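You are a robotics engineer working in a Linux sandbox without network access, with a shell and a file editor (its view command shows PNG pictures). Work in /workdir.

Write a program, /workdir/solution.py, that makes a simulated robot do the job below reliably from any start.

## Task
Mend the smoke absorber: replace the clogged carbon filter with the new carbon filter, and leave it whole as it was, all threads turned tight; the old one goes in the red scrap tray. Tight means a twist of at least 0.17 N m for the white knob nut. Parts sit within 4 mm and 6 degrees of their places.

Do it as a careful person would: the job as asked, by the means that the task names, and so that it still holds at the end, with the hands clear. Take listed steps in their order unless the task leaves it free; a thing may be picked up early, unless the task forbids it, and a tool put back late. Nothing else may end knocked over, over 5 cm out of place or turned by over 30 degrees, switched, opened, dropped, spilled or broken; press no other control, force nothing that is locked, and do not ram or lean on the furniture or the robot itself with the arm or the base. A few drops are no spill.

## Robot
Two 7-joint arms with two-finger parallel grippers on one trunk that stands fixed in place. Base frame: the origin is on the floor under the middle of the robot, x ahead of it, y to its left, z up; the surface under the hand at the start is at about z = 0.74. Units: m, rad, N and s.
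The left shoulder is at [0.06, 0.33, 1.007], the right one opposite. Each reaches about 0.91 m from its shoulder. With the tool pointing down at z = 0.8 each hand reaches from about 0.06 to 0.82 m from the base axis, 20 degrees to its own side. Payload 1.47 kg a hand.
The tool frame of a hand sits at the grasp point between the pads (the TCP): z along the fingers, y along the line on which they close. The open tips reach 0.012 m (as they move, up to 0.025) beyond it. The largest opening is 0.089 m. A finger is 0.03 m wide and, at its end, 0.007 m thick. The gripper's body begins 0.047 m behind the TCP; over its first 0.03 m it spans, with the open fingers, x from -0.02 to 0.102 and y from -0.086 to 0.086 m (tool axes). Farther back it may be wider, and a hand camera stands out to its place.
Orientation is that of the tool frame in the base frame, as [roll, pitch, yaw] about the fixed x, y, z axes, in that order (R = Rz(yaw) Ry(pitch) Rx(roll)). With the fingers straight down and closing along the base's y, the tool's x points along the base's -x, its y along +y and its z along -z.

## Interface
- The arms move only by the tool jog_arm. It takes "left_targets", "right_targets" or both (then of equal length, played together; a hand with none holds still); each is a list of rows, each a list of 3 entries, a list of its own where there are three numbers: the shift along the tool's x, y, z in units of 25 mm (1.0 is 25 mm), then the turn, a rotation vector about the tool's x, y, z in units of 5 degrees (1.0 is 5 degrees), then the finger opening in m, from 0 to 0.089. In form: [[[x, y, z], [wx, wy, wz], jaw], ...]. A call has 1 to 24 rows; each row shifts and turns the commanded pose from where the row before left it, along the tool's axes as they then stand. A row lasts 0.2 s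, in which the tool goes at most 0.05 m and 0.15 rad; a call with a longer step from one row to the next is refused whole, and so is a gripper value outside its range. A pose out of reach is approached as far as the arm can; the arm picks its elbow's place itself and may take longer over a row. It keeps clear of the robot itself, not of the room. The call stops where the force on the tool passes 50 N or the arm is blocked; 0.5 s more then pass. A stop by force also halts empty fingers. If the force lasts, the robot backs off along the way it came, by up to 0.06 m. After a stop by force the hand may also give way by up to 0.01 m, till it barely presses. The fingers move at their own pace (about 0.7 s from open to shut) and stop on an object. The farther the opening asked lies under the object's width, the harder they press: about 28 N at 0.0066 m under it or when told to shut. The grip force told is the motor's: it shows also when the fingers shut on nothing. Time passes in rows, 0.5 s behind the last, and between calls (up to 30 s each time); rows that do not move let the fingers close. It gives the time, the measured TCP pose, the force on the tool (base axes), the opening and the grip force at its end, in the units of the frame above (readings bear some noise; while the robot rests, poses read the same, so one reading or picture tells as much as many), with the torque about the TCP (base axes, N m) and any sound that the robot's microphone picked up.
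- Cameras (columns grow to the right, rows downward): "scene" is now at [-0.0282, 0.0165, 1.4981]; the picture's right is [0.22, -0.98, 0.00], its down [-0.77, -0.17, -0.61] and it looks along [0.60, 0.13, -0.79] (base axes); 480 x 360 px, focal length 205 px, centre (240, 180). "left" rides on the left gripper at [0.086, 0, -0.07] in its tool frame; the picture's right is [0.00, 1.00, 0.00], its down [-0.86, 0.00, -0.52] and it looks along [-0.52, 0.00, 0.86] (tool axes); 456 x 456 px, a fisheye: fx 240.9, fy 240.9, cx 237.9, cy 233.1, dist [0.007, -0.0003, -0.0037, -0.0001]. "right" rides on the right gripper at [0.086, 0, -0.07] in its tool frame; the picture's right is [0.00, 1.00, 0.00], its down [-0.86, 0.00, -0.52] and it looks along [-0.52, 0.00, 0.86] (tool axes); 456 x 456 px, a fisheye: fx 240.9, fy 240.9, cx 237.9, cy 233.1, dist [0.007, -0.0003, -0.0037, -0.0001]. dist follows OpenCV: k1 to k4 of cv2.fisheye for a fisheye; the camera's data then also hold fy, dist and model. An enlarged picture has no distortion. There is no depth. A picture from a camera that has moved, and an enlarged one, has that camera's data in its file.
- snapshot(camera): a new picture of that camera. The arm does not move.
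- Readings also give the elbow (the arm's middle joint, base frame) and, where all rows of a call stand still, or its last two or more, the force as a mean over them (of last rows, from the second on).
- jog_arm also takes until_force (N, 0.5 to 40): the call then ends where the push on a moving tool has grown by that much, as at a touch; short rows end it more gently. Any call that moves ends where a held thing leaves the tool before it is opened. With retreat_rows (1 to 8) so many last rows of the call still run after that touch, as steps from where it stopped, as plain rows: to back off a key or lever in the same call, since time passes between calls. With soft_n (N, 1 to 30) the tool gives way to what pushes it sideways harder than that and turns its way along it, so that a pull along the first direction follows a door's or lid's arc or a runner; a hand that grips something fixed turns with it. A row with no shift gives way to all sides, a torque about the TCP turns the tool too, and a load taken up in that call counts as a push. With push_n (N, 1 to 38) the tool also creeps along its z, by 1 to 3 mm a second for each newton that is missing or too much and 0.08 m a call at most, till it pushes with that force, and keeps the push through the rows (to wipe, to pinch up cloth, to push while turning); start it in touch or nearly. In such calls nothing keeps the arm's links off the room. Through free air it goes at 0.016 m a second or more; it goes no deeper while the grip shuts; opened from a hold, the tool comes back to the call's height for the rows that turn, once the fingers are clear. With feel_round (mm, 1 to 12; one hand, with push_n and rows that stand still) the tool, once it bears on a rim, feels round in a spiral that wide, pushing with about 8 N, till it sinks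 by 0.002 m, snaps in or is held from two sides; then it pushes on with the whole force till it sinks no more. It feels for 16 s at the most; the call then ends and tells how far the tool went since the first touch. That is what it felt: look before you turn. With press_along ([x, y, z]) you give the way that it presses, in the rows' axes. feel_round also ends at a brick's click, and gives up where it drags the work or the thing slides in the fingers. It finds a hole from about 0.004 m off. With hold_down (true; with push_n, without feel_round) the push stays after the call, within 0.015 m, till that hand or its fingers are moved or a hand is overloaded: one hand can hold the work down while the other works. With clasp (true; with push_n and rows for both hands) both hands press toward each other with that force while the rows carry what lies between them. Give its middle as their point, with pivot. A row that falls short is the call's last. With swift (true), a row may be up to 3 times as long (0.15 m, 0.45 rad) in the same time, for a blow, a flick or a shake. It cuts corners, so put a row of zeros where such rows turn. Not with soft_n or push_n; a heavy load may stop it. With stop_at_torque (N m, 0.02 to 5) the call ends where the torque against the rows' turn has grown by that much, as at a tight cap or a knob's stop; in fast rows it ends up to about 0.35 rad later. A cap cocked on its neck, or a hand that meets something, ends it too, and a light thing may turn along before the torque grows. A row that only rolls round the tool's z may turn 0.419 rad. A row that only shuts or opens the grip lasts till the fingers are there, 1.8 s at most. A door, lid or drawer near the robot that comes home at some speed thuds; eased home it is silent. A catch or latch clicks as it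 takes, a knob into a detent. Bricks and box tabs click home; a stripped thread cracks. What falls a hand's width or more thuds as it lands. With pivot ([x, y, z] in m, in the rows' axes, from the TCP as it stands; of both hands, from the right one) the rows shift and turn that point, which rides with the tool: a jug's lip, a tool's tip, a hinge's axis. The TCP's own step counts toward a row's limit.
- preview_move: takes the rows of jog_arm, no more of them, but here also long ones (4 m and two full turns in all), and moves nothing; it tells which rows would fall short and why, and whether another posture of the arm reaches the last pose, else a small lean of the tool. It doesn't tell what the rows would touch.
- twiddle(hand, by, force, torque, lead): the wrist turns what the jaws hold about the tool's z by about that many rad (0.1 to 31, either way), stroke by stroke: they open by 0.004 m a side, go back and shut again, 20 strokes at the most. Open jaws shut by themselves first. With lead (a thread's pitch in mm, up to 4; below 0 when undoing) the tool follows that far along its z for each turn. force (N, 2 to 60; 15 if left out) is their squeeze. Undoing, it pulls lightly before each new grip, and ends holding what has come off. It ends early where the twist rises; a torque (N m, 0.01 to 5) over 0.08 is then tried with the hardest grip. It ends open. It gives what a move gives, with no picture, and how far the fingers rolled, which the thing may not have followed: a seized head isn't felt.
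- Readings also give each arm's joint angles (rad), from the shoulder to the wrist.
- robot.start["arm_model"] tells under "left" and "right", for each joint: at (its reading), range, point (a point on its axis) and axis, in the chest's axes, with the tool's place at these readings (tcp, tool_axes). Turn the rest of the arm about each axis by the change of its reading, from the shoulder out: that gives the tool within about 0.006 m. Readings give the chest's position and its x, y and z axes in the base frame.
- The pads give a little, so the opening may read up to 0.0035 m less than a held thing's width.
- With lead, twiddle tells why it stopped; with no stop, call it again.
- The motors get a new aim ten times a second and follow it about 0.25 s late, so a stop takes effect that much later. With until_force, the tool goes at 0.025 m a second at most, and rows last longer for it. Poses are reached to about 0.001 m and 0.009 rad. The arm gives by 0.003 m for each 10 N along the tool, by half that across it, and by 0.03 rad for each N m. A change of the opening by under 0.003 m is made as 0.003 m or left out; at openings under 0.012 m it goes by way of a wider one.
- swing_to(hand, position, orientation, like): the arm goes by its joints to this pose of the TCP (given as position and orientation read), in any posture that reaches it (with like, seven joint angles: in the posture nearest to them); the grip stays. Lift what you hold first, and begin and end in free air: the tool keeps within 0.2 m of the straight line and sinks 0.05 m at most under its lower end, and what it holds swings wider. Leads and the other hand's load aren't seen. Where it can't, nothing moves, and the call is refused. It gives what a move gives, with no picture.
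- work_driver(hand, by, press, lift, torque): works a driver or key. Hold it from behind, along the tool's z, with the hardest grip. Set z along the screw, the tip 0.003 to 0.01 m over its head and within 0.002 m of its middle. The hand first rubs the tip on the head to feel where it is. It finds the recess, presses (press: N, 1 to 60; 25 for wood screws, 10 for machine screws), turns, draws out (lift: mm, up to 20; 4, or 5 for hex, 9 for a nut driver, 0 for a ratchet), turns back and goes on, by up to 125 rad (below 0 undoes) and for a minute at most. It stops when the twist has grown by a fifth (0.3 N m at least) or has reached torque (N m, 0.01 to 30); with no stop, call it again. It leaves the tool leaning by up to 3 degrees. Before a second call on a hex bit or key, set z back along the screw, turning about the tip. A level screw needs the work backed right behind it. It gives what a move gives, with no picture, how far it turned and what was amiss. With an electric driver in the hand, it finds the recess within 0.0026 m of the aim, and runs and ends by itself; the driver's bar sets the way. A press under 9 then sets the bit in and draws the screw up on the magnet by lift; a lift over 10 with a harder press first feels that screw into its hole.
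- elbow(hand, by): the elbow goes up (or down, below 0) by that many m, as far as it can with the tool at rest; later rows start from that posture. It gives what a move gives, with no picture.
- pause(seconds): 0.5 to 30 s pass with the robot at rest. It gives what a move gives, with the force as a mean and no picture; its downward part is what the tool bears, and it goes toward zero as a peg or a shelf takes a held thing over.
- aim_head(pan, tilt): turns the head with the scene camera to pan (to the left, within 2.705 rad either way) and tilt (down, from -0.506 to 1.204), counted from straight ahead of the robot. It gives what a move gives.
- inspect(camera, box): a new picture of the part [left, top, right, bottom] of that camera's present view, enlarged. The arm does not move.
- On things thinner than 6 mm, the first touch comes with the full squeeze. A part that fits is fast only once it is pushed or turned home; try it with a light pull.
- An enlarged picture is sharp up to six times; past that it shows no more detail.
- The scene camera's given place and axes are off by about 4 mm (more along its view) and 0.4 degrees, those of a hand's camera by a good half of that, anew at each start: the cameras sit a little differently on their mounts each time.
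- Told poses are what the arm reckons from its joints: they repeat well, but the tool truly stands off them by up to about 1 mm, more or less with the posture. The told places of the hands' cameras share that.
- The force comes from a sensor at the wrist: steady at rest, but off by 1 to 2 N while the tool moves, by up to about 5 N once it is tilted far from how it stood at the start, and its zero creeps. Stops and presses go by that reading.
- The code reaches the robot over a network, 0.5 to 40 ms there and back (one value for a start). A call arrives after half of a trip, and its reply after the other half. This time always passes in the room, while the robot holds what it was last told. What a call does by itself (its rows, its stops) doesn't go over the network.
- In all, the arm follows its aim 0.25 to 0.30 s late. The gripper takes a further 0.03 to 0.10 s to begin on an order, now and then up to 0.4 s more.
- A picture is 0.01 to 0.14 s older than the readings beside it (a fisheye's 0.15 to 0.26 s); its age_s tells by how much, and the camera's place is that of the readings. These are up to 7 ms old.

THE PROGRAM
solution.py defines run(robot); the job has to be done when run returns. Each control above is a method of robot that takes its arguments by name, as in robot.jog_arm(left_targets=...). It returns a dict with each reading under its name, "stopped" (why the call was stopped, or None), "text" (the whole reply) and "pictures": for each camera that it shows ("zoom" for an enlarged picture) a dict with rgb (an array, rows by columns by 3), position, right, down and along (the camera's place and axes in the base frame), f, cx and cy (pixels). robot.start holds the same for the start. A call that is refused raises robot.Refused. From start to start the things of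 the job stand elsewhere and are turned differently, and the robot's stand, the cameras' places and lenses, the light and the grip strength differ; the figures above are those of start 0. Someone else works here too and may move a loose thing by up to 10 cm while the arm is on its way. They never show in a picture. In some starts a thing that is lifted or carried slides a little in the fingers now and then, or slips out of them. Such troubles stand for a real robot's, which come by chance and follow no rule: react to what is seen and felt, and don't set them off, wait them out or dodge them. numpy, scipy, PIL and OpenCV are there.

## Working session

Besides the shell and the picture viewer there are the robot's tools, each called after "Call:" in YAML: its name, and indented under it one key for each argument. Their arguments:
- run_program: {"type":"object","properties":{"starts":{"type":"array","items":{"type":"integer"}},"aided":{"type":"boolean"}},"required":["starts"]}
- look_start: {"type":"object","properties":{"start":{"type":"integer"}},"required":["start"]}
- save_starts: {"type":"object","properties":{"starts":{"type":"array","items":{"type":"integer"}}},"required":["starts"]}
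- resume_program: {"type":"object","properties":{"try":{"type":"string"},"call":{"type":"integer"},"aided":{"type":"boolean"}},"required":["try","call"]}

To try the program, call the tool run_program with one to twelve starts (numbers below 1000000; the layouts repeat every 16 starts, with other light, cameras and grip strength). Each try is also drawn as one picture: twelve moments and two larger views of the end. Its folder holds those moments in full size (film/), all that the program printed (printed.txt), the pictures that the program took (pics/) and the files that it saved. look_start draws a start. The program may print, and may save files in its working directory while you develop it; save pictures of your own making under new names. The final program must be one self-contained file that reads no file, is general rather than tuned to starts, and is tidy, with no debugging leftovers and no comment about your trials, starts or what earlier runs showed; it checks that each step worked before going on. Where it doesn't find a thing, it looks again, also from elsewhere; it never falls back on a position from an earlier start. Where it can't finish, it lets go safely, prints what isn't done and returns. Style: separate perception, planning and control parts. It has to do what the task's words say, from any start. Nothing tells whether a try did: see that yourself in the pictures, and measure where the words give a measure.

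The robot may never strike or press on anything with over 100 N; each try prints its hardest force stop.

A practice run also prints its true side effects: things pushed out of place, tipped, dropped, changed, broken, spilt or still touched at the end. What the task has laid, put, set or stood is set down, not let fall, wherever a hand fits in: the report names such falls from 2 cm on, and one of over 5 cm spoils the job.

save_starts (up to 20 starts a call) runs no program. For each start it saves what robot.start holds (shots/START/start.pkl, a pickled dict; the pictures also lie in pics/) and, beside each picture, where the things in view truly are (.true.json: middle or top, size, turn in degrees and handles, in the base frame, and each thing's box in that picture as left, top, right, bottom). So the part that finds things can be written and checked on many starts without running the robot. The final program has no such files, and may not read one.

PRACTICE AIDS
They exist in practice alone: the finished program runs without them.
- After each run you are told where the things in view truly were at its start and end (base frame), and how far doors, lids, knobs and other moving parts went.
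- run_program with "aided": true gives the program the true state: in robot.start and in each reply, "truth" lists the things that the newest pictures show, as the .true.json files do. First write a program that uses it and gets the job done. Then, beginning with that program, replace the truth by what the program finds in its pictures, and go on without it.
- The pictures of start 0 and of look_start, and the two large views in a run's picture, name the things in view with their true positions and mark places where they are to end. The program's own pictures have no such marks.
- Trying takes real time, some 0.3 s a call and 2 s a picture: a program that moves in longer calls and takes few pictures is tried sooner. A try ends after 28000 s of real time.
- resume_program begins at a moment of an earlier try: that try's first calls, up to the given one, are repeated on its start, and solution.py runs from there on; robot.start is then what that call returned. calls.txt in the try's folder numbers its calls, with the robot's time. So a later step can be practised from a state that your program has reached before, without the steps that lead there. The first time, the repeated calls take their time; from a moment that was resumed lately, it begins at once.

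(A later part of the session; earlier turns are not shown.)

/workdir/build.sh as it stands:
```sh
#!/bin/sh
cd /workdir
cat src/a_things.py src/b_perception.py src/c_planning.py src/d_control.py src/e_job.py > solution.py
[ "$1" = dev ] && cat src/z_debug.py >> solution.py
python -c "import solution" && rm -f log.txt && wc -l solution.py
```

View /workdir/m1.png

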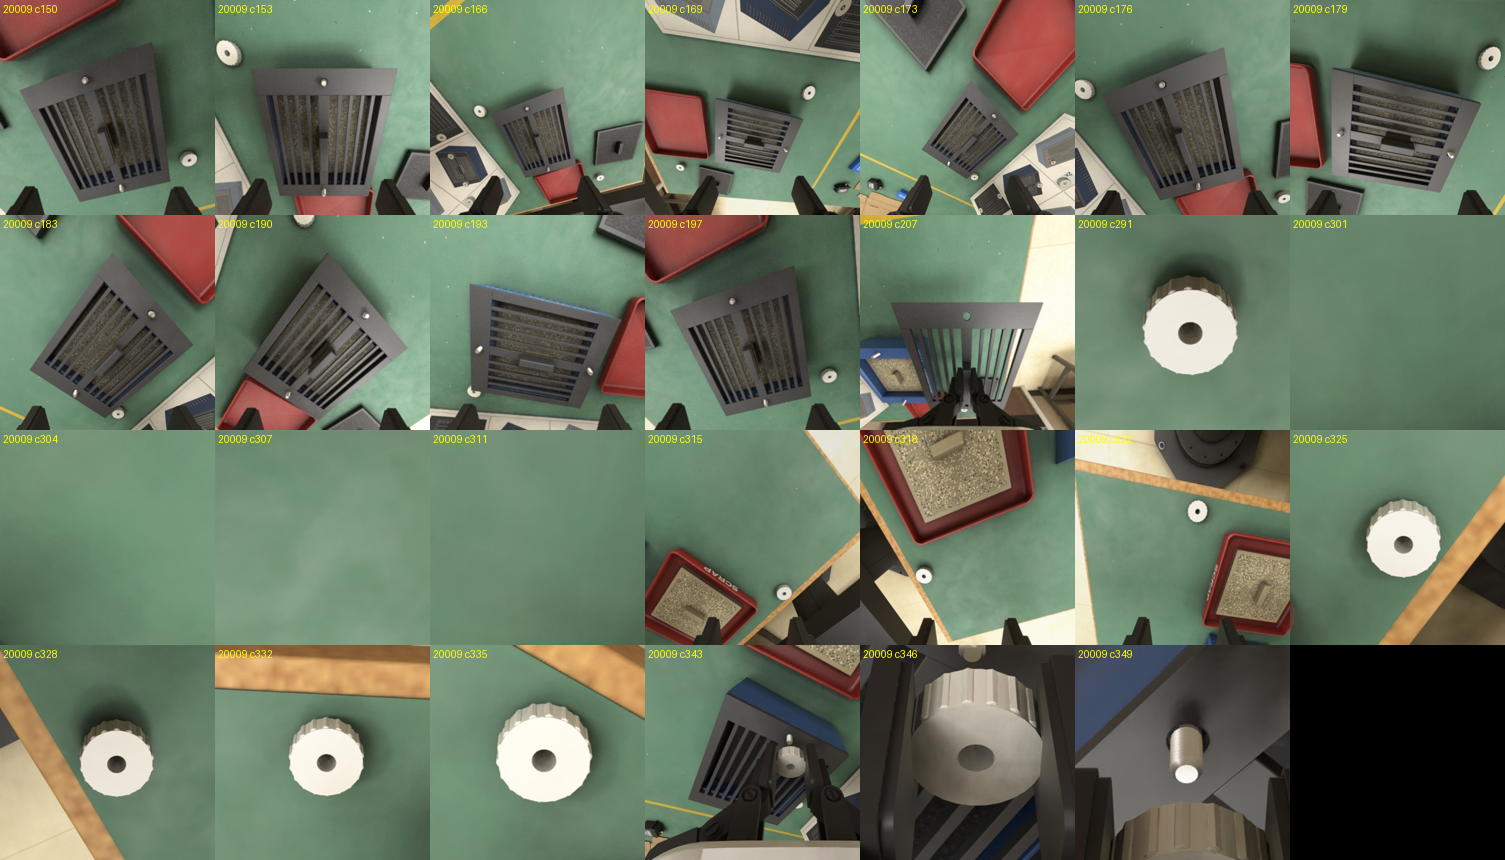

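View /workdir/m2.png

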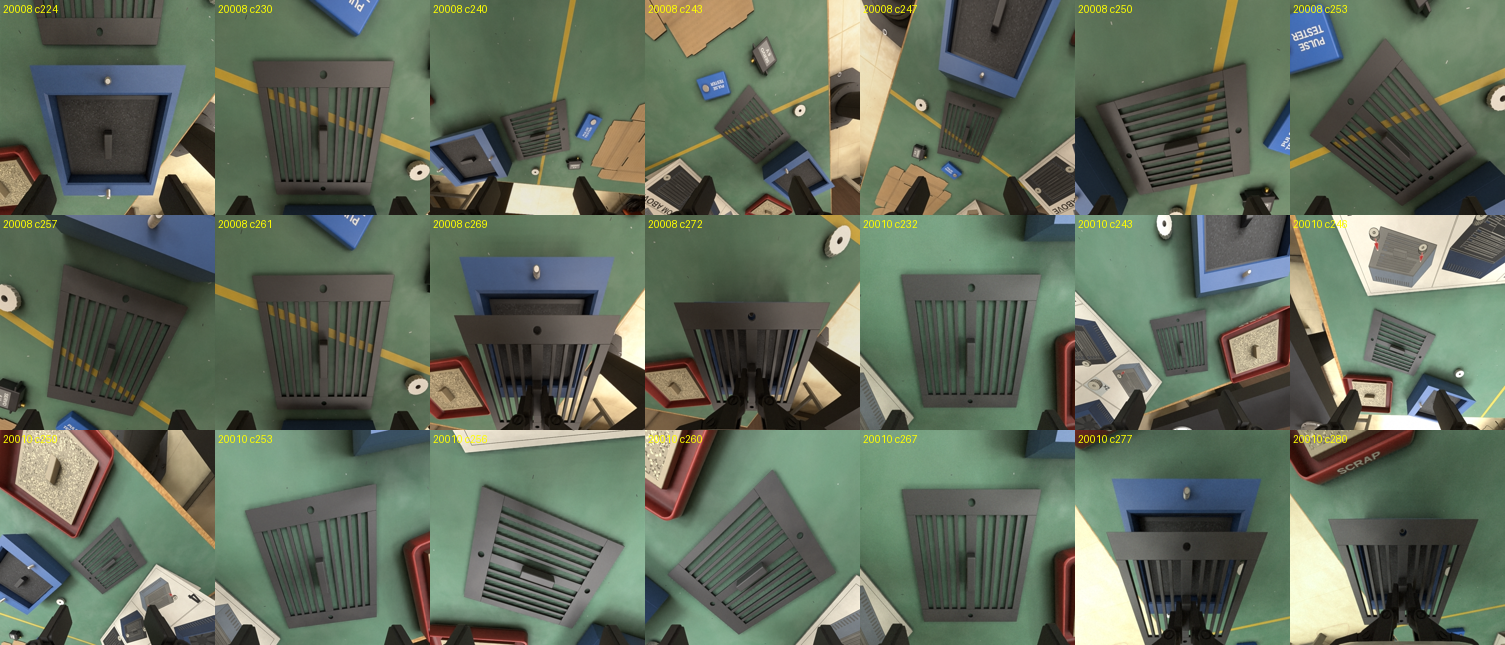

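View /workdir/m3.png

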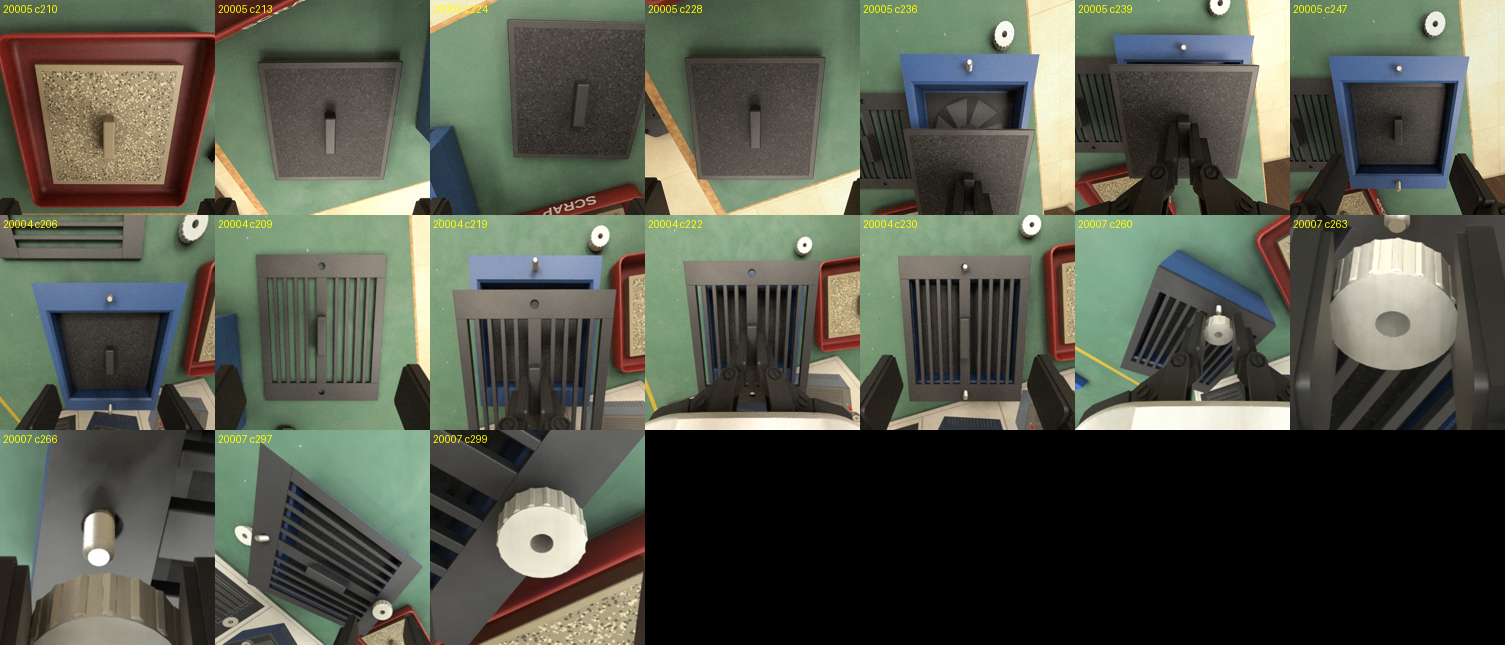

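```bash
cd /workdir && ls src; grep -n "def " src/e_job.py; sed -n '/def pick_up/,/^    def [a-z_]*(/p;/def take(/,/^    def [a-z_]*(/p' src/e_job.py | head -90; echo ----; for f in src/x_*.py; do echo "## $f"; wc -l $f; done; for r in "20008 230 240" "20010 232 243" "20009 153 163" "20005 213 224" "20008 261 269"; do set -- $r; echo "== $1"; sed -n "$2,$3p" runs/052_start$1/calls.txt | tr '\n' ';'; echo; done
```

```text
a_things.py
b_perception.py
c_planning.py
d_control.py
e_job.py
x_end.py
x_exp.py
x_inj.py
x_lean.py
x_lost.py
x_model.py
x_st.py
x_st2.py
x_st3.py
x_tq.py
z_debug.py
14:def around(pose, radius, height=0.0):
21:    def __init__(self, rig, hands, kit):
27:    def go(self, hand, pose):
36:    def park(self, but=None):
41:    def look_from(self, hand, pose, shape):
55:    def nearest_hand(self, point):
57:        def merit(hand):
66:    def _head_views(self):
70:    def survey(self):
88:    def _view_of(self, hand, shape, pose, margin=0.017):
91:    def _views_around(self, hand, shape, middle, margin):
99:    def sight(self, hand, thing):
108:    def sight_anew(self, hand, thing):
120:    def examine(self, hand, thing, middle):
133:    def missed(self, thing):
139:    def confirm(self, hand, thing):
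149:    def locate(self, hand, thing, grasp):
164:    def calibrate(self, hand):
181:    def check_hold(self, hand):
189:    def measure_stud(self, hand, stud):
196:    def find_lost(self):
204:    def _candidates(self, views, thing, centre, radius, heights):
209:    def _likely_places(self, thing):
216:    def _find_near(self, thing, near):
224:    def _settle(self, thing):
239:    def __init__(self, scout):
244:    def planner(self):
247:    def move(self, thing, goals):
255:    def fetch(self, thing, goals, sides=SIDES):
262:    def right_nuts(self):
271:    def _pick(self, thing, plan_for, sides=SIDES):
273:        def planned(among):
294:    def reach(self, hand, thing, grasp):
304:    def lift(self, hand):
310:    def lift_off(self, hand):
321:    def _over(self, hand, goal):
325:    def _carry(self, hand, goal):
329:    def _onward(self, hand, goals):
335:    def line_up(self, hand, goals):
354:    def lower(self, hand, goal, snug=None):
363:    def deliver(self, hand, goals):
379:    def _lay_down(self, hand):
390:    def withdraw(self, hand):
398:    def free_hands(self):
412:    def give_up(self):
425:    def __init__(self, robot):
434:    def planner(self):
437:    def steps(self):
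452:    def attempt(self, step):
468:    def get_ready(self):
473:    def bring_within_reach(self):
484:    def put_back(self):
491:    def wrench(self, nut):
499:    def reach_for(self, nut, wind):
511:    def rise_of(self, nut):
514:    def unscrew(self, nut):
532:    def take_off(self, nut):
539:    def set_on_stud(self, hand, goal):
547:    def start_thread(self, nut):
564:    def screw_on(self, nut):
572:    def run_down(self, hand, nut):
583:    def tighten(self, hand, nut):
598:    def check_seat(self, hand, nut):
613:def run(robot):
----
## src/x_end.py
36 src/x_end.py
## src/x_exp.py
25 src/x_exp.py
## src/x_inj.py
30 src/x_inj.py
## src/x_lean.py
4 src/x_lean.py
## src/x_lost.py
13 src/x_lost.py
## src/x_model.py
2 src/x_model.py
## src/x_st.py
25 src/x_st.py
## src/x_st2.py
24 src/x_st2.py
## src/x_st3.py
26 src/x_st3.py
## src/x_tq.py
17 src/x_tq.py
== 20008
230 377.3 s inspect;231 378.7 s jog_arm;232 379.5 s jog_arm;233 384.6 s jog_arm;234 385.8 s jog_arm;235 389.1 s jog_arm;236 390.1 s jog_arm;237 392.3 s swing_to;238 393.7 s jog_arm;239 394.4 s jog_arm;240 394.5 s inspect;
== 20010
232 383.3 s inspect;233 384.7 s jog_arm;234 385.4 s jog_arm;235 390.6 s jog_arm;236 391.7 s jog_arm;237 393.8 s jog_arm;238 395.1 s jog_arm;239 396.5 s swing_to;240 398.7 s swing_to;241 400.3 s swing_to;242 401.1 s jog_arm;243 401.1 s inspect;
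== 20009
153 275.1 s inspect;154 276.7 s jog_arm;155 277.5 s jog_arm;156 281.1 s jog_arm;157 282.3 s jog_arm;158 284.5 s jog_arm;159 285.3 s jog_arm;160 287.8 s swing_to;161 290.2 s swing_to;162 291.8 s swing_to;163 293.3 s swing_to;
== 20005
213 369.4 s inspect;214 370.8 s jog_arm;215 371.5 s jog_arm;216 372.3 s jog_arm;217 377.2 s jog_arm;218 378.2 s jog_arm;219 379.8 s jog_arm;220 382.3 s swing_to;221 384.8 s swing_to;222 386.2 s jog_arm;223 386.9 s jog_arm;224 386.9 s inspect;
== 20008
261 432.8 s inspect;262 434.1 s jog_arm;263 434.9 s jog_arm;264 440.1 s jog_arm;265 441.2 s jog_arm;266 446.6 s jog_arm;267 449.8 s jog_arm;268 450.5 s jog_arm;269 450.5 s inspect;
```

```bash
cd /workdir && sed -n 128,140p src/e_job.py; sed -n 268,320p src/e_job.py; sed -n 560,640p src/e_job.py; echo; cat src/x_tq.py; echo; cat src/x_end.py; grep -n "def grip\|def lift\|def take\|def rise" -A16 src/d_control.py | head -80
```

```text
        if thing.shape is not NUT and pose[:3, 0] @ thing.pose[:3, 0] < 0:   # it looks the same from both ends
            pose = pose @ frame(yaw=np.pi)
        self.kit.put(thing, pose, fallen=True)
        return True

    def missed(self, thing):
        """Marks a thing as lost; gives the trouble that this is."""
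        self.kit.put(thing, thing.pose)
        thing.lost = True
        return Trouble(f"the {thing.name} is not at its place")

    def confirm(self, hand, thing):
        """Measures the pose of a thing that has to be about where it is thought to be; gives the view."""
        if any(nut.fallen for nut in self.kit.nuts):
            raise Trouble("a fallen nut does not stay upright")

    def _pick(self, thing, plan_for, sides=SIDES):
        """Looks at a thing, and takes it up as plan_for says; gives the hand."""
        def planned(among):
            if found := plan_for(among):
                return found
            raise Trouble(f"there is no way to move the {thing.name}")

        plan = planned(sides)
        hand = self.hands[plan.side]
        try:
            self.scout.locate(hand, thing, plan.grasp)
            plan = planned([hand.side])
            if thing.fallen or abs(hand.arm.turn(hand.pose, thing.pose @ plan.grasp)) > 0.3:
                self.scout.look_from(hand, thing.pose @ plan.grasp, thing.shape)
            self.reach(hand, thing, plan.grasp)
            hand.take(thing, plan.grasp)
        except Trouble:
            self.planner.shun(thing, plan.side, plan.grasp)
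            raise
        self.origin = None if thing.fallen else Goals(thing.pose, thing.holder)
        self.lift_off(hand)
        return hand

    def reach(self, hand, thing, grasp):
        """Brings the open fingers down around a thing's handle."""
        target = thing.pose @ grasp
        over = target @ frame((0, 0, -0.025 * thing.fallen))
        hand.set_jaw(opening_for(thing.shape))
        hand.settle(raised(over, max(hand.aim[2, 3] - over[2, 3] - 0.005, 0.0)))
        met = (thing.fallen and hand.feel(over)) or hand.feel(target)
        if met and np.linalg.norm(hand.pose[:3, 3] - target[:3, 3]) > 0.004:
            raise Trouble(f"the fingers met something over the {thing.name}")

    def lift(self, hand):
        """Raises the load to its carrying height; tells whether it came freely."""
        thing = hand.load
        rise = self.planner.carry_height(thing) - lowest(hand.load_pose, thing.shape.outline.corners)
        return rise < 0.002 or not hand.feel(raised(hand.aim, rise), 20.0 if thing is self.kit.absorber else 7.0)

    def lift_off(self, hand):
        """Lifts a thing that has just been gripped; one that is caught is left where it was."""
        thing, start = hand.load, hand.aim
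        pose, holder, fallen = thing.pose, thing.holder, thing.fallen
        self.kit.put(thing, hand.load_pose, fallen=fallen)
        if not self.lift(hand):
            hand.feel(start)
            hand.let_go()
            self.kit.put(thing, pose, holder, fallen)
            raise Trouble(f"the {thing.name} is caught")

        hand.let_go()
        self.kit.put(nut, self.kit.stud(nut, NUT_TRAVEL - PITCH), self.kit.absorber)
        self.handler.withdraw(hand)

    def screw_on(self, nut):
        if nut.holder is None:
            self.start_thread(nut)
        hand, _ = self.reach_for(nut, -STROKE / 2)
        self.run_down(hand, nut)
        self.tighten(hand, nut)
        self.check_seat(hand, nut)

    def run_down(self, hand, nut):
        """Spins a nut down in long strokes. They end short of the seat, where the light grip would slip."""
        while self.rise_of(nut) > 2 * PITCH:
            hand.wind_to(-STROKE / 2)
            hand.grip(nut, LIGHT_GRIP)
            stiff = hand.roll(STROKE, -LEAD * STROKE, stop_at_torque=0.15)
            hand.set_jaw(opening_for(NUT))
            if stiff:
                break
            nut.pose = raised(nut.pose, -LEAD * STROKE)

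    def tighten(self, hand, nut):
        """Turns a nut on until it takes the torque, and takes it again without turning on. It then gets a last nip."""
        hand.wind_to(-1.0)
        to_seat = min((self.rise_of(nut) + PITCH) / LEAD, 31.0)
        for attempt in range(4):
            turned, taken = hand.tighten(TIGHT, 3.0 if attempt else to_seat)
            nut.pose = raised(nut.pose, -min(LEAD * turned, self.rise_of(nut)))
            if not taken:
                break
            if attempt and turned < 0.15:
                for _ in range(2):
                    hand.tighten(NIP, 1.0)
                return
        raise Trouble(f"the {nut.name} does not get tight")

    def check_seat(self, hand, nut):
        """Feels whether a tight nut is down on the grille; one that has jammed higher up is taken off again."""
        seated = frame((*hand.aim[:2, 3], BENCH + NUT_SEAT + NUT.top + FINGERTIP), yaw_of(hand.aim) + np.pi) @ DOWN
        hand.glide(raised(seated, NUT_TRAVEL + 0.004))
        hand.set_jaw(0.014)
        if not hand.feel(raised(seated, -0.004)):
            raise Trouble(f"the {nut.name} is not on its stud")
        rise = hand.pose[2, 3] - seated[2, 3]
        self.handler.withdraw(hand)
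        nut.pose = self.kit.stud(nut, rise if rise > 0.0025 else 0.0)
        if rise > 0.0025:
            self.take_off(nut)
            raise Trouble(f"the {nut.name} has jammed over its seat")


def run(robot):
    job = Job(robot)
    steps = job.steps()
    for done, (_, step) in enumerate(steps):
        try:
            job.attempt(step)
        except Trouble as trouble:
            job.handler.give_up()
            print(f"Stopped, since {trouble}. Not done: {'; '.join(name for name, _ in steps[done:])}.")
            return
    print("The smoke absorber is mended.")


def _probe(job, nut):
    hand, _ = job.reach_for(nut, 0.0)
    def yaw():
        t = true_of(nut.name, nut.pose); a = true_of('smoke absorber', nut.pose); return t['yaw'] - a['yaw'] if t and a else np.nan
    def tq(): return hand._reading('ft_torque')[2]
    y0 = yaw(); pts = []
    hand.set_jaw(SHUT); hand.roll(-1.3)
    for k in range(18):
        hand.roll(0.3 if k < 1 else 0.07); pts.append((wrap(yaw() - y0, 360), tq()))
    pts = np.array(pts); use = (pts[:, 1] > 0.08) & (np.r_[0, -np.diff(pts[:, 0])] >= 3)
    print(nut.name, 'end twist about %.2f' % np.mean(pts[use, 1] + 0.0095 * pts[use, 0]), ' '.join(f'{t:.2f}/{y:.0f}' for y, t in pts[5:]))
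    hand.set_jaw(opening_for(NUT)); job.handler.withdraw(hand)
def _run(robot):
    job = Job(robot); steps = job.steps()
    for _, s in steps[:10]: job.attempt(s)
    for nut in job.kit.nuts: _probe(job, nut)


class _Proxy:
    def __init__(self, robot):
        self._r = robot
        self.start = dict(robot.start)
        if 'arm_model' not in self.start:
            print('no arm model in the resumed start')
            self.start['arm_model'] = _MODEL
        self.start['pictures'] = {s: robot.snapshot(camera=s)['pictures'][s] for s in SIDES}
    def __getattr__(self, name): return getattr(self._r, name)
def _probe(job, nut):
    hand, _ = job.reach_for(nut, 0.0)
    def yaw():
        t = true_of(nut.name, nut.pose); a = true_of('smoke absorber', nut.pose); return t['yaw'] - a['yaw'] if t and a else np.nan
    def tq(): return hand._reading('ft_torque')[2]
    y0 = yaw(); pts = []; t = true_of(nut.name, nut.pose); a = true_of('smoke absorber', nut.pose)
    print(nut.name, 'at', t['centre'], t['foot_top_z'], 'turn from the absorber %.0f' % wrap(y0, 360), 'tilt', t['tilt'])
    hand.set_jaw(SHUT); hand.roll(-1.3)
    for k in range(18):
        hand.roll(0.3 if k < 1 else 0.07); pts.append((wrap(yaw() - y0, 360), tq()))
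    pts = np.array(pts); use = (pts[:, 1] > 0.08) & (np.r_[0, -np.diff(pts[:, 0])] >= 3)
    print('  end twist about %.2f' % np.mean(pts[use, 1] + 0.0095 * pts[use, 0]), ' '.join(f'{t:.2f}/{y:.0f}' for y, t in pts[3:]))
    hand.set_jaw(opening_for(NUT)); job.handler.withdraw(hand)
def _run(robot):
    job = Job(_Proxy(robot)); kit = job.kit
    kit.put(kit.old_filter, kit.tray.pose @ frame((0, 0, TRAY_FLOOR)), kit.tray)
    kit.put(kit.new_filter, kit.absorber.pose @ frame((0, 0, FILTER_SEAT)), kit.absorber)
    job.scout.survey()
    ab = kit.absorber
    job.scout.calibrate(job.scout.nearest_hand(ab.middle))
    poses, gaps = job.planner.room.spots(ab.shape, ab.pose, (ab,), 0.2, np.radians(np.arange(-90, 91, 15)))
    costs = 6 * apart(poses, ab.pose) + 0.5 * abs(wrap(yaw_of(poses) - yaw_of(ab.pose))) + 3 * shortfall(gaps, 0.025, 0.008)
    for end in (-1, 1):
        costs += np.min([job.planner.wrench_costs(side, poses @ frame((end * STUD_X, 0, NUT_SEAT))) for side in SIDES], axis=0)
    job.handler.move(ab, Goals(poses, costs=costs))
    for nut in job.kit.nuts: _probe(job, nut)
196:    def grips(self, shape):
197-        return abs(self.gap - shape.grip) < 0.004
198-
199:    def grip(self, thing, opening=SHUT):
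200-        """Shuts the fingers on a thing."""
201-        self.set_jaw(opening)
202-        if not self.grips(thing.shape):
203-            raise Trouble(f"the fingers missed the {thing.name}")
204-
205:    def take(self, thing, grasp):
206-        self.grip(thing)
207-        self.load, self.hold = thing, np.linalg.inv(grasp)
208-
209-    def let_go(self):
210-        shape, self.load = self.load.shape, None
211-        self.set_jaw(opening_for(shape))
212-
213-    # ---- looking ----
214-
215-    def picture(self, points):
216-        """An enlarged picture that holds the points, taken once the hand has come to rest."""
217-        self.rest()
218-        camera = self.pose @ self.camera
219-        local = (np.asarray(points) - camera[:3, 3]) @ camera[:3, :3]
220-        slopes = np.clip(local[:, :2] / np.maximum(local[:, 2:], 1e-3), -1.4, 1.4)
221-        pixels = fisheye_pixels(self.lens, np.array(list(product(*zip(slopes.min(0), slopes.max(0))))))
```

```bash
cd /workdir && sed -n 437,467p src/e_job.py; cat src/z_debug.py; ./build.sh dev && cat src/x_tq.py >> solution.py && python -c "import solution"
```

```text
    def steps(self):
        kit, (first, second), move = self.kit, self.kit.nuts, self.handler.move
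        return [("find the things", self.get_ready),
                ("bring the absorber within reach", self.bring_within_reach),
                ("take the first nut off", lambda: self.take_off(first)),
                ("take the second nut off", lambda: self.take_off(second)),
                ("lay the grille aside", lambda: move(kit.grille, self.planner.spots_for(kit.grille))),
                ("put the clogged filter in the tray", lambda: move(kit.old_filter, tray_goals(kit.tray))),
                ("fit the new filter", lambda: move(kit.new_filter, filter_goals(kit.absorber))),
                ("fit the grille", lambda: move(kit.grille, grille_goals(kit.absorber))),
                ("screw the first nut tight", lambda: self.screw_on(first)),
                ("screw the second nut tight", lambda: self.screw_on(second)),
                ("put the absorber back", self.put_back),
                ("take the hands away", self.scout.park)]

    def attempt(self, step):
        """Does a step; after a trouble it tidies up and begins the step anew."""
        troubles = []
        while True:
            try:
                self.handler.free_hands()
                self.scout.find_lost()
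                self.handler.right_nuts()
                return step()
            except Trouble as trouble:
                troubles.append(str(trouble))
                if len(troubles) == TRIES or troubles.count(troubles[-1]) == SAME_TRIES:
                    raise

    # ---- the absorber's place ----



# ---- development hooks (not part of the final program) ----
import pickle, time, traceback, zlib
np.set_printoptions(precision=2, suppress=True, linewidth=200)
_f = open('log.txt', 'a')
D = dict(job=None, truth=[], n=0, pics=[], width=0, t0=time.time())
def log(*a):
    _f.write(' '.join(map(str, a)) + '\n'); _f.flush()
TRUE = {'smoke absorber': 'smoke absorber', 'scrap tray': 'scrap tray', 'new filter': 'new carbon filter',
        'clogged filter': 'clogged carbon filter', 'grille': 'absorber grille', 'first nut': 'white knob nut', 'second nut': 'white knob nut'}
def true_of(name, near):
    c = [t for t in D['truth'] if t['name'] == TRUE.get(name) and 'centre' in t]
    return min(c, key=lambda t: np.linalg.norm(np.array(t['centre']) - near[:3, 3])) if c else None
def versus(thing, pose):
    t = true_of(thing.name, pose)
    if not t: return ''
    mid = place(pose, [[0, 0, thing.shape.height / 2]])[0]
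    return f"err{(np.array(t['centre'])[:2] - mid[:2]) * 1e3} dz{(t['foot_top_z'][0] - pose[2, 3]) * 1e3:.1f} yaw{np.degrees(wrap(np.radians(t['yaw']) - yaw_of(pose), np.pi)):.0f} tilt{t['tilt']}"
LAST = {}
def in_hand(h):
    t = true_of(h.load.name, h.load_pose)
    if not t: return ''
    return f"rel{(np.linalg.inv(h.pose) @ [*t['centre'], 1])[:3] * 1e3}"
def watch(truth):
    held = [TRUE.get(h.load.name) for h in D['job'].hands.values() if h.load]
    if 'smoke absorber' in held: LAST.clear(); return
    for t in truth or []:
        if 'centre' not in t or t['name'] not in list(TRUE.values()) + ['leaflet']: continue
        c = np.array(t['centre']); old = LAST.setdefault(t['name'], [])
        if t['name'] in held: old.clear(); continue
        d = [np.linalg.norm(c - o) for o in old]
        if len(old) == (2 if 'nut' in t['name'] else 1) and min(d) > 0.006: log('EVENT', t['name'], 'moved', old[int(np.argmin(d))] * 1e3, '->', c * 1e3, 'tilt', t['tilt'])
        if d and (min(d) < 0.02 or len(old) == (2 if 'nut' in t['name'] else 1)): old[int(np.argmin(d))] = c
        else: old.append(c)
_call = Rig.call
def call(self, control, **a):
    D['n'] += 1
    stopped = _call(self, control, **a); r = self.readings; D['truth'] = r.get('truth', D['truth'])
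    side = a.get('hand') or ('left' if 'left_targets' in a else 'right')
    h = D['job'].hands[side]; rows = a.get(side + '_targets', [])
    extra = [l[:150] for l in r['text'].split('\n') if l and not l.startswith(('left_', 'right_', 'chest', 'head', 'time_s', 'stopped in', 'left joints allow', 'right joints allow', 'stops so far'))]
    opts = {k: v for k, v in a.items() if k in ('until_force', 'stop_at_torque', 'push_n', 'feel_round')}
    like = f" dq{abs(np.array(a['like']) - h.joints).max():.2f}" if 'like' in a else ''
    watch(r.get('truth'))
    log(f"  {D['n']} {r['time_s']} {control[:5]} {side[0]} n{len(rows)}{opts or ''}{like} p{h.pose[:3, 3] * 1e3} q3/7 {h.joints[[2, 6]]} w{h.arm.width(h.joints):.3f} F{np.array(r[side + '_force'])} T{r[side + '_ft_torque'][2]} gap{h.gap * 1e3:.1f}",
        ('HELD ' + versus(h.load, h.load_pose) + ' ' + in_hand(h)) if h.load else '', (stopped or '')[:200], extra or '')
    return stopped
Rig.call = call
_enlarge = Rig.enlarge
def enlarge(self, camera, corners):
    D['n'] += 1
    z = self.robot.inspect(camera=camera, box=[int(v) for v in corners]); D['truth'] = z.get('truth', D['truth']); pic = z['pictures']['zoom']; watch(z.get('truth'))
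    j = D['job']; h = j.hands.get(camera)
    D['pics'].append(dict(n=D['n'], camera=camera, pic=pic, truth=z.get('truth'), who=[f.name for f in traceback.extract_stack()[-6:-1] if f.name != 'wrapped'],
                          things={t.name: t.pose for t in j.kit.things}, tool=h and h.pose, mount=h and h.mount, gap=h and h.gap, hold=h and h.hold, load=h and h.load and h.load.name))
    log('  picture', len(D['pics']) - 1, camera)
    return pic
Rig.enlarge = enlarge
_fit = fit_outline
def fit_outline(views, shape, guess, *a):
    f = _fit(views, shape, guess, *a); d = np.linalg.inv(guess) @ f.pose
    if any(x.name == 'find_fallen' for x in traceback.extract_stack()[-4:]): D.setdefault('fits', []).append((f.support * f.count, f.support, f.count)); return f
    log(f"    fit {[k for k, v in globals().items() if v is shape][0]} sup{f.support:.2f} n{f.count} d{d[:3, 3] * 1e3}{np.degrees(turn_of(d))}", f"mount{f.mount[:3, 3] * 1e3}{np.degrees(turn_of(f.mount))}" if len(views) > 1 else '')
    return f
_find_fallen = find_fallen
def find_fallen(views, shape, *a):
    D['fits'] = [(0, 0, 0)]; p = _find_fallen(views, shape, *a)
    log(f"    fallen {[k for k, v in globals().items() if v is shape][0]} {p is not None} sup/n {np.array(max(D['fits'])[1:])}")
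    return p
_search = search
def search(view, shape, guess, radius, *a):
    r = _search(view, shape, guess, radius, *a)
    if any(x.name == 'find_fallen' for x in traceback.extract_stack()[-5:]): return r
    log(f"    search {[k for k, v in globals().items() if v is shape][0]} r{radius} {np.array([s for s, _ in r])} d{(r[0][1] - guess)[:2, 3] * 1e3}")
    return r
def trace(cls, name):
    fn = getattr(cls, name)
    def wrapped(self, *a, **k):
        names = [x.name if isinstance(x, Thing) else x.side for x in a if isinstance(x, (Thing, Hand))]
        if name != 'sight': log(name.upper(), *names)
        try:
            r = fn(self, *a, **k)
        except Trouble as t:
            if not hasattr(t, 'logged'): t.logged = True; log('TROUBLE in', name, t)
            raise
        if name == 'sight': log('SIGHT', *names, r is not None, 'fallen' * a[1].fallen, versus(a[1], a[1].pose), f"mytilt{np.degrees(tilt_of(a[1].pose)):.0f}")
        if name == 'examine': log('EXAMINED', *names, r, versus(a[1], a[1].pose), f"mytilt{np.degrees(tilt_of(a[1].pose)):.0f}", a[2] * 1e3)
        if name == 'check_hold': log('HOLD', versus(a[0].load, a[0].load_pose), f'slid{r * 1e3:.1f}')
        if name == 'lower': log('LOWERED', r, f'over{(a[0].load_pose[2, 3] - a[1][2, 3]) * 1e3:.1f}', a[0].load.name, a[2:])
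        return r
    setattr(cls, name, wrapped)
for _c, _names in ((Scout, 'survey sight locate check_hold measure_stud _find_near examine'), (Handler, 'move _pick reach line_up lower deliver give_up lift_off _lay_down'),
                   (Job, 'get_ready bring_within_reach put_back unscrew take_off start_thread screw_on run_down tighten check_seat reach_for')):
    for _n in _names.split(): trace(_c, _n)
_attempt = Job.attempt
_find_lost = Scout.find_lost
def find_lost(self):
    try: _find_lost(self)
    except Trouble as t:
        log('TROUBLE in find_lost', t); raise
Scout.find_lost = find_lost
_init = Job.__init__
def init(self, robot):
    D['job'] = self; _init(self, robot)
Job.__init__ = init
_run = run
def run(robot):
    try:
        _run(robot)
    except Exception:
        log(traceback.format_exc()); print(traceback.format_exc()[-400:])
    finally:
        log('END real', round(time.time() - D['t0']))
        pickle.dump(D['pics'], open('shots.pkl', 'wb'))
2170 solution.py
```

Call:
run_program:
  starts: [20007,20008,20009,20010]
  aided: true

```text
start 20007: the program ran to its end; ended at 764 s after 435 calls; force stops 0; side effects: none; picture: runs/053_start20007/film.png
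truly, at the start (base frame, m): smoke absorber middle [0.669, 0.074, 0.783], turned 26.0 degrees; new carbon filter middle [0.407, -0.11, 0.754], turned 10.0 degrees; absorber grille middle [0.669, 0.074, 0.822], turned 26.0 degrees; white knob nut middle [0.601, 0.042, 0.822], turned 26.0 degrees; white knob nut middle [0.736, 0.107, 0.822], turned 26.0 degrees; clogged carbon filter middle [0.669, 0.074, 0.792], turned 26.0 degrees; red scrap tray top [0.4, 0.085, 0.744], turned 0.0 degrees; leaflet middle [0.564, 0.347, 0.873], turned -2.0 degrees; scrap tray middle [0.4, 0.085, 0.754], turned 0.0 degrees
truly, at the end (base frame, m): smoke absorber middle [0.618, 0.065, 0.783], turned 26.0 degrees; new carbon filter middle [0.617, 0.065, 0.792], turned 26.0 degrees; absorber grille middle [0.618, 0.066, 0.822], turned 26.0 degrees; white knob nut middle [0.55, 0.032, 0.822], turned -54.0 degrees; white knob nut middle [0.685, 0.098, 0.822], turned -55.0 degrees; clogged carbon filter middle [0.401, 0.086, 0.758], turned 0.0 degrees; red scrap tray top [0.4, 0.085, 0.744], turned 0.0 degrees; leaflet middle [0.564, 0.347, 0.873], turned -2.0 degrees; scrap tray middle [0.4, 0.085, 0.754], turned 0.0 degrees; pulse tester middle [0.985, 0.04, 0.75], turned 80.0 degrees; servo motor middle [0.984, -0.077, 0.75], turned 12.0 degrees; brown kit box inner wall middle [1.073, -0.01, 0.741], turned to 0.0 degrees (shut 90.0, open 0.0); brown kit box wall top middle [1.1, -0.01, 0.741], turned to -0.0 degrees (shut 90.0, open 0.0)
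truly, parts that move: brown kit box inner wall turns from 90 (shut) to 0 (open) degrees: 0 at the start, 0 to 0 on the way, 0 at the end; brown kit box wall top turns from 90 (shut) to 0 (open) degrees: -0 at the start, -0 to -0 on the way, -0 at the end; brown kit box left front ear turns from 90 (shut) to 0 (open) degrees: -0 at the start, -0 to -0 on the way, -0 at the end; brown kit box front wall turns from 90 (shut) to 0 (open) degrees: -0 at the start, -0 to -0 on the way, -0 at the end; brown kit box right front ear turns from 90 (shut) to 0 (open) degrees: -0 at the start, -0 to -0 on the way, -0 at the end
first nut end twist about 0.34 0.04/39 0.05/35 0.06/31 0.10/27 0.12/23 0.18/20 0.16/17 0.21/15 0.19/11 0.35/9 0.31/6 0.33/3 0.34/0
second nut end twist about 0.39 0.17/25 0.20/21 0.20/18 0.25/15 0.23/11 0.26/8 0.38/6 0.36/3 0.41/0 0.29/0 0.32/0 0.20/0 0.22/-1

start 20008: the program ran to its end; ended at 881 s after 493 calls; force stops 0; side effects: none; picture: runs/053_start20008/film.png
truly, at the start (base frame, m): smoke absorber middle [0.702, -0.13, 0.783], turned -68.0 degrees; new carbon filter middle [0.58, 0.228, 0.754], turned -83.0 degrees; absorber grille middle [0.702, -0.13, 0.822], turned -68.0 degrees; white knob nut middle [0.675, -0.06, 0.822], turned -68.0 degrees; white knob nut middle [0.73, -0.2, 0.822], turned -68.0 degrees; clogged carbon filter middle [0.702, -0.13, 0.792], turned -68.0 degrees; red scrap tray top [0.781, 0.124, 0.744], turned -150.0 degrees; servo motor middle [0.623, -0.385, 0.75], turned -78.0 degrees
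truly, at the end (base frame, m): smoke absorber middle [0.619, -0.076, 0.783], turned -69.0 degrees; new carbon filter middle [0.619, -0.077, 0.792], turned -69.0 degrees; absorber grille middle [0.619, -0.075, 0.822], turned -69.0 degrees; white knob nut middle [0.592, -0.006, 0.822], turned -145.0 degrees; white knob nut middle [0.646, -0.146, 0.822], turned 90.0 degrees; clogged carbon filter middle [0.781, 0.124, 0.758], turned -61.0 degrees; red scrap tray top [0.781, 0.124, 0.744], turned -150.0 degrees; servo motor middle [0.623, -0.385, 0.75], turned -78.0 degrees; pulse tester middle [0.74, -0.385, 0.75], turned -10.0 degrees; scrap tray middle [0.781, 0.124, 0.754], turned -150.0 degrees; brown kit box inner wall middle [0.69, -0.473, 0.741], turned to 0.0 degrees (shut 90.0, open 0.0); brown kit box wall top middle [0.69, -0.5, 0.741], turned to -0.0 degrees (shut 90.0, open 0.0); leaflet middle [1.043, -0.053, 0.873], turned -86.0 degrees; brown kit box front wall middle [0.69, -0.528, 0.741], turned to -0.0 degrees (shut 90.0, open 0.0); brown kit box right front ear middle [0.584, -0.526, 0.741], turned to -0.0 degrees (shut 90.0, open 0.0); brown kit box left front ear middle [0.795, -0.526, 0.741], turned to -0.0 degrees (shut 90.0, open 0.0)
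truly, parts that move: brown kit box inner wall turns from 90 (shut) to 0 (open) degrees: 0 at the start, 0 to 0 on the way, 0 at the end; brown kit box right front ear turns from 90 (shut) to 0 (open) degrees: -0 at the start, -0 to -0 on the way, -0 at the end; brown kit box wall top turns from 90 (shut) to 0 (open) degrees: -0 at the start, -0 to -0 on the way, -0 at the end; brown kit box front wall turns from 90 (shut) to 0 (open) degrees: -0 at the start, -0 to -0 on the way, -0 at the end; brown kit box left front ear turns from 90 (shut) to 0 (open) degrees: -0 at the start, -0 to -0 on the way, -0 at the end; brown kit box right side turns from 90 (shut) to 0 (open) degrees: 0 at the start, 0 to 0 on the way, 0 at the end
first nut end twist about 0.36 0.07/38 0.09/34 0.08/30 0.11/26 0.15/22 0.21/18 0.21/17 0.21/14 0.29/12 0.35/9 0.28/6 0.26/2 0.36/0
second nut end twist about 0.31 0.00/34 0.02/30 0.01/26 0.08/22 0.11/18 0.16/14 0.23/10 0.25/6 0.29/3 0.33/-1 0.36/-3 0.41/-6 0.31/-7

start 20009: the program ran to its end; ended at 861 s after 481 calls; force stops 0; side effects: none; picture: runs/053_start20009/film.png
truly, at the start (base frame, m): smoke absorber middle [0.682, 0.062, 0.783], turned -5.0 degrees; new carbon filter middle [0.486, -0.11, 0.754], turned 170.0 degrees; absorber grille middle [0.682, 0.062, 0.822], turned -5.0 degrees; white knob nut middle [0.607, 0.068, 0.822], turned -5.0 degrees; white knob nut middle [0.756, 0.055, 0.822], turned -5.0 degrees; clogged carbon filter middle [0.682, 0.062, 0.792], turned -5.0 degrees; red scrap tray top [0.4, 0.085, 0.744], turned 0.0 degrees; leaflet middle [0.625, 0.364, 0.873], turned 1.0 degrees; scrap tray middle [0.4, 0.085, 0.754], turned 0.0 degrees
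truly, at the end (base frame, m): smoke absorber middle [0.61, 0.095, 0.783], turned -6.0 degrees; new carbon filter middle [0.61, 0.095, 0.792], turned 174.0 degrees; absorber grille middle [0.609, 0.095, 0.822], turned -6.0 degrees; white knob nut middle [0.536, 0.103, 0.822], turned -75.0 degrees; white knob nut middle [0.685, 0.087, 0.822], turned -89.0 degrees; clogged carbon filter middle [0.401, 0.087, 0.758], turned 0.0 degrees; red scrap tray top [0.4, 0.085, 0.744], turned 0.0 degrees; leaflet middle [0.625, 0.364, 0.873], turned 1.0 degrees; scrap tray middle [0.4, 0.085, 0.754], turned 0.0 degrees; pulse tester middle [0.985, 0.04, 0.75], turned 80.0 degrees; servo motor middle [0.984, -0.077, 0.75], turned 12.0 degrees; brown kit box inner wall middle [1.073, -0.01, 0.741], turned to 0.0 degrees (shut 90.0, open 0.0); brown kit box wall top middle [1.1, -0.01, 0.741], turned to -0.0 degrees (shut 90.0, open 0.0)
truly, parts that move: brown kit box inner wall turns from 90 (shut) to 0 (open) degrees: 0 at the start, 0 to 0 on the way, 0 at the end; brown kit box wall top turns from 90 (shut) to 0 (open) degrees: -0 at the start, -0 to -0 on the way, -0 at the end; brown kit box left front ear turns from 90 (shut) to 0 (open) degrees: -0 at the start, -0 to -0 on the way, -0 at the end; brown kit box right front ear turns from 90 (shut) to 0 (open) degrees: -0 at the start, -0 to -0 on the way, -0 at the end; brown kit box front wall turns from 90 (shut) to 0 (open) degrees: -0 at the start, -0 to -0 on the way, -0 at the end
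first nut end twist about 0.34 0.02/37 0.07/33 0.06/29 0.13/25 0.17/21 0.15/17 0.25/13 0.21/9 0.34/6 0.35/3 0.19/0 0.40/-3 0.37/-4
second nut end twist about 0.32 0.09/25 0.12/21 0.17/17 0.22/13 0.27/10 0.28/6 0.13/3 0.32/2 0.31/-1 0.39/-3 0.37/-3 0.28/-4 0.22/-4

start 20010: the program ran to its end; ended at 828 s after 461 calls; force stops 0; side effects: none; picture: runs/053_start20010/film.png
truly, at the start (base frame, m): smoke absorber middle [0.679, -0.048, 0.783], turned -19.0 degrees; new carbon filter middle [0.674, 0.138, 0.754], turned 4.0 degrees; absorber grille middle [0.679, -0.048, 0.822], turned -19.0 degrees; white knob nut middle [0.608, -0.024, 0.822], turned -19.0 degrees; white knob nut middle [0.75, -0.072, 0.822], turned -19.0 degrees; clogged carbon filter middle [0.679, -0.048, 0.792], turned -19.0 degrees; red scrap tray top [0.372, -0.07, 0.744], turned 87.0 degrees; leaflet middle [0.595, 0.349, 0.873], turned 6.0 degrees; scrap tray middle [0.372, -0.07, 0.754], turned 87.0 degrees
truly, at the end (base frame, m): smoke absorber middle [0.617, -0.068, 0.783], turned -21.0 degrees; new carbon filter middle [0.617, -0.067, 0.792], turned -21.0 degrees; absorber grille middle [0.618, -0.067, 0.822], turned -21.0 degrees; white knob nut middle [0.547, -0.041, 0.822], turned -102.0 degrees; white knob nut middle [0.687, -0.094, 0.822], turned -71.0 degrees; clogged carbon filter middle [0.371, -0.069, 0.758], turned -3.0 degrees; red scrap tray top [0.372, -0.07, 0.744], turned 87.0 degrees; servo motor middle [0.984, -0.077, 0.75], turned 12.0 degrees; scrap tray middle [0.372, -0.07, 0.754], turned 87.0 degrees; pulse tester middle [0.985, 0.04, 0.75], turned 80.0 degrees; leaflet middle [0.595, 0.349, 0.873], turned 6.0 degrees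; brown kit box inner wall middle [1.073, -0.01, 0.741], turned to 0.0 degrees (shut 90.0, open 0.0); brown kit box wall top middle [1.1, -0.01, 0.741], turned to -0.0 degrees (shut 90.0, open 0.0)
truly, parts that move: brown kit box inner wall turns from 90 (shut) to 0 (open) degrees: 0 at the start, 0 to 0 on the way, 0 at the end; brown kit box wall top turns from 90 (shut) to 0 (open) degrees: -0 at the start, -0 to -0 on the way, -0 at the end; brown kit box right front ear turns from 90 (shut) to 0 (open) degrees: -0 at the start, -0 to -0 on the way, -0 at the end; brown kit box front wall turns from 90 (shut) to 0 (open) degrees: -0 at the start, -0 to -0 on the way, -0 at the end
first nut end twist about 0.33 0.15/20 0.21/16 0.24/12 0.26/9 0.29/5 0.26/2 0.26/-1 0.44/-3 0.40/-5 0.36/-5 0.32/-5 0.27/-5 0.16/-5
second nut end twist about 0.34 0.12/19 0.12/15 0.19/11 0.29/7 0.35/4 0.37/1 0.37/-1 0.43/-4 0.32/-5 0.30/-5 0.23/-5 0.17/-5 0.20/-5
```

```bash
cd /workdir && ./build.sh && md5sum solution.py sol_final_052.py runs/052_start20000/solution.py; for k in 20007 20008 20009 20010; do echo "== $k"; grep -n -E "TROUBLE|EVENT" runs/053_start$k/log.txt | cut -c1-200; done; for k in 20008 20009 20010; do echo "== $k"; n=$(grep -n -m1 -E "TROUBLE" runs/053_start$k/log.txt | cut -d: -f1); [ -n "$n" ] && sed -n "$((n-6)),$((n+1))p" runs/053_start$k/log.txt | cut -c1-420; done
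```

```text
2055 solution.py
38622e3e385fca3453e4edc787703684  solution.py
38622e3e385fca3453e4edc787703684  sol_final_052.py
38622e3e385fca3453e4edc787703684  runs/052_start20000/solution.py
== 20007
== 20008
58:TROUBLE in line_up the smoke absorber slipped out of the fingers
== 20009
377:EVENT absorber grille moved [669. -87. 752.] -> [727. -72. 752.] tilt 0
380:TROUBLE in _pick the fingers missed the grille
392:TROUBLE in locate the grille has been moved
409:TROUBLE in lift_off the grille slipped out of the fingers
== 20010
== 20008
  28 45.8 jog_a r n1 p[ 702.1 -130.3  842. ] q3/7 [-0.03  1.49] w0.272 F[-0.2  0.1 -0.1] T0.01 gap9.9   
LIFT_OFF right
  29 46.9 jog_a r n3{'until_force': 20.0} p[ 701.  -130.7  842.7] q3/7 [-0.03  1.49] w0.272 F[ -0.1  -0.2 -11.3] T0.0 gap9.9 HELD err[0.33 0.71] dz-0.7 yaw1 tilt0 rel[-0.53 -0.59 59.7 ]  
DELIVER right
LINE_UP right
  30 48.6 jog_a r n5 p[623.1 -70.  855.7] q3/7 [0.02 1.64] w0.264 F[-0.1  0.   0. ] T0.0 gap0.0 HELD err[ 45.51 -37.15] dz-13.7 yaw-0 tilt0 rel[ 51.21 -28.67  72.92] stopped in row 5 (right hand): the held thing left the tool; the commanded pose is now the measured one 
TROUBLE in line_up the smoke absorber slipped out of the fingers
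  31 49.6 jog_a r n1 p[623.6 -70.2 875.4] q3/7 [0.02 1.64] w0.266 F[ 0.  -0.1  0. ] T-0.01 gap0.0   
== 20009
REACH right grille
  221 375.8 jog_a r n1 p[668.6 -85.8 875.3] q3/7 [0.01 0.47] w0.263 F[ 0.3 -0.2  0.2] T0.0 gap29.6   
  222 376.5 jog_a r n1 p[669.4 -86.9 870.1] q3/7 [0.01 0.47] w0.263 F[ 0.4 -0.2  0.6] T0.0 gap29.6   
EVENT absorber grille moved [669. -87. 752.] -> [727. -72. 752.] tilt 0
  223 381.7 jog_a r n23{'until_force': 3.0} p[669.2 -86.9 772.1] q3/7 [0.01 0.47] w0.256 F[ 0.4 -0.1  0.7] T0.0 gap29.6   
  224 382.9 jog_a r n1 p[669.2 -86.9 772.1] q3/7 [0.01 0.47] w0.256 F[ 0.4 -0.1  0.6] T0.0 gap0.0   
TROUBLE in _pick the fingers missed the grille
  225 384.7 jog_a r n6 p[668.6 -86.9 874.7] q3/7 [0.01 0.47] w0.264 F[ 0.  -0.2 -0.3] T-0.01 gap0.0   
== 20010
```

```bash
cd /workdir && sed -n 400,412p runs/053_start20009/log.txt | cut -c1-380; echo; grep -h "slipped out" runs/*/log.txt | sort | uniq -c | sort -rn; ls -d runs/*/log.txt | wc -l; sed -n '/def feel/,/^    def /p;/def glide/,/^    def /p' src/d_control.py
```

```text
    fit GRILLE sup1.00 n114 d[0.13 0.25 0.08][ 0.    0.   -0.11] 
SIGHT right grille True  err[-0.46 -0.39] dz0.0 yaw0 tilt0 mytilt0
REACH right grille
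  233 391.5 jog_a r n1 p[719.  -71.  875.1] q3/7 [-0.    0.65] w0.258 F[ 0.8 -0.6  1.3] T0.01 gap29.6   
  234 392.3 jog_a r n1 p[719.1 -71.  869.9] q3/7 [-0.    0.65] w0.258 F[ 0.5 -0.5  1.2] T0.02 gap29.6   
  235 397.3 jog_a r n22{'until_force': 3.0} p[718.8 -70.8 775.6] q3/7 [-0.03  0.7 ] w0.246 F[ 0.5 -0.9  1.2] T0.03 gap29.6   
  236 398.2 jog_a r n1 p[718.7 -70.8 775.6] q3/7 [-0.03  0.7 ] w0.246 F[ 0.3 -1.   1.3] T0.01 gap10.1   
LIFT_OFF right
  237 400.7 jog_a r n24{'until_force': 7.0} p[719.  -70.6 823.7] q3/7 [-0.02  0.67] w0.252 F[ 0.4 -0.8  1.4] T0.03 gap0.0 HELD err[-0.53  0.23] dz-48.1 yaw-2 tilt0 rel[-16.99  -0.12  70.12] stopped in row 11 (right hand): the held thing left the tool; the commanded pose is now the measured one 
TROUBLE in lift_off the grille slipped out of the fingers
  238 401.9 jog_a r n3 p[718.  -70.7 874.8] q3/7 [-0.01  0.64] w0.258 F[ 0.5 -0.5  1.1] T0.02 gap0.0   
_FIND_NEAR grille
  239 403.6 swing r n0 dq0.02 p[695.9 -83.5 955.3] q3/7 [0.02 0.  ] w0.259 F[ 0.3 -0.4  0.2] T0.0 gap0.0   

     12 TROUBLE in lift_off the grille slipped out of the fingers
     11 TROUBLE in lift_off the new filter slipped out of the fingers
     10 TROUBLE in lift_off the first nut slipped out of the fingers
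      8 TROUBLE in line_up the second nut slipped out of the fingers
      6 TROUBLE in line_up the first nut slipped out of the fingers
      5 TROUBLE in lift_off the second nut slipped out of the fingers
      5 TROUBLE in lift_off the clogged filter slipped out of the fingers
      3 TROUBLE in line_up the clogged filter slipped out of the fingers
      2 TROUBLE in line_up the grille slipped out of the fingers
      1 TROUBLE in lower the smoke absorber slipped out of the fingers
      1 TROUBLE in lower the second nut slipped out of the fingers
      1 TROUBLE in lower the grille slipped out of the fingers
      1 TROUBLE in line_up the smoke absorber slipped out of the fingers
152
    def glide(self, goal, turn=None):
        """Goes straight to a pose through free air. Where the elbow would stray, it is first set upright."""
        poses = self._line(goal, turn, 0.02)
        while len(poses):
            joints, count = self.joints, 0
            for pose in poses:
                joints = self.arm.follow(joints, pose)
                if count and (self.arm.width(joints) > OWN_WIDTH or abs(joints[2]) > 1.2):
                    break
                count += 1
            if stopped := self._trace(poses[:count]):
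                raise Trouble(f"the {self.side} arm was stopped: {stopped}")
            poses = poses[count:]
            if len(poses):
                self.swing([self.arm.posture(self.aim)])

    def settle(self, goal):
    def feel(self, goal, force=TOUCH):
        """Goes straight to a pose, slowly at the last; tells whether it met something on the way."""
        poses = self._line(goal, None, 0.0025)
        return self._trace(np.concatenate([poses[:-6][::-2][::-1], poses[-6:]]), until_force=force) is not None

    def swing(self, postures):
```

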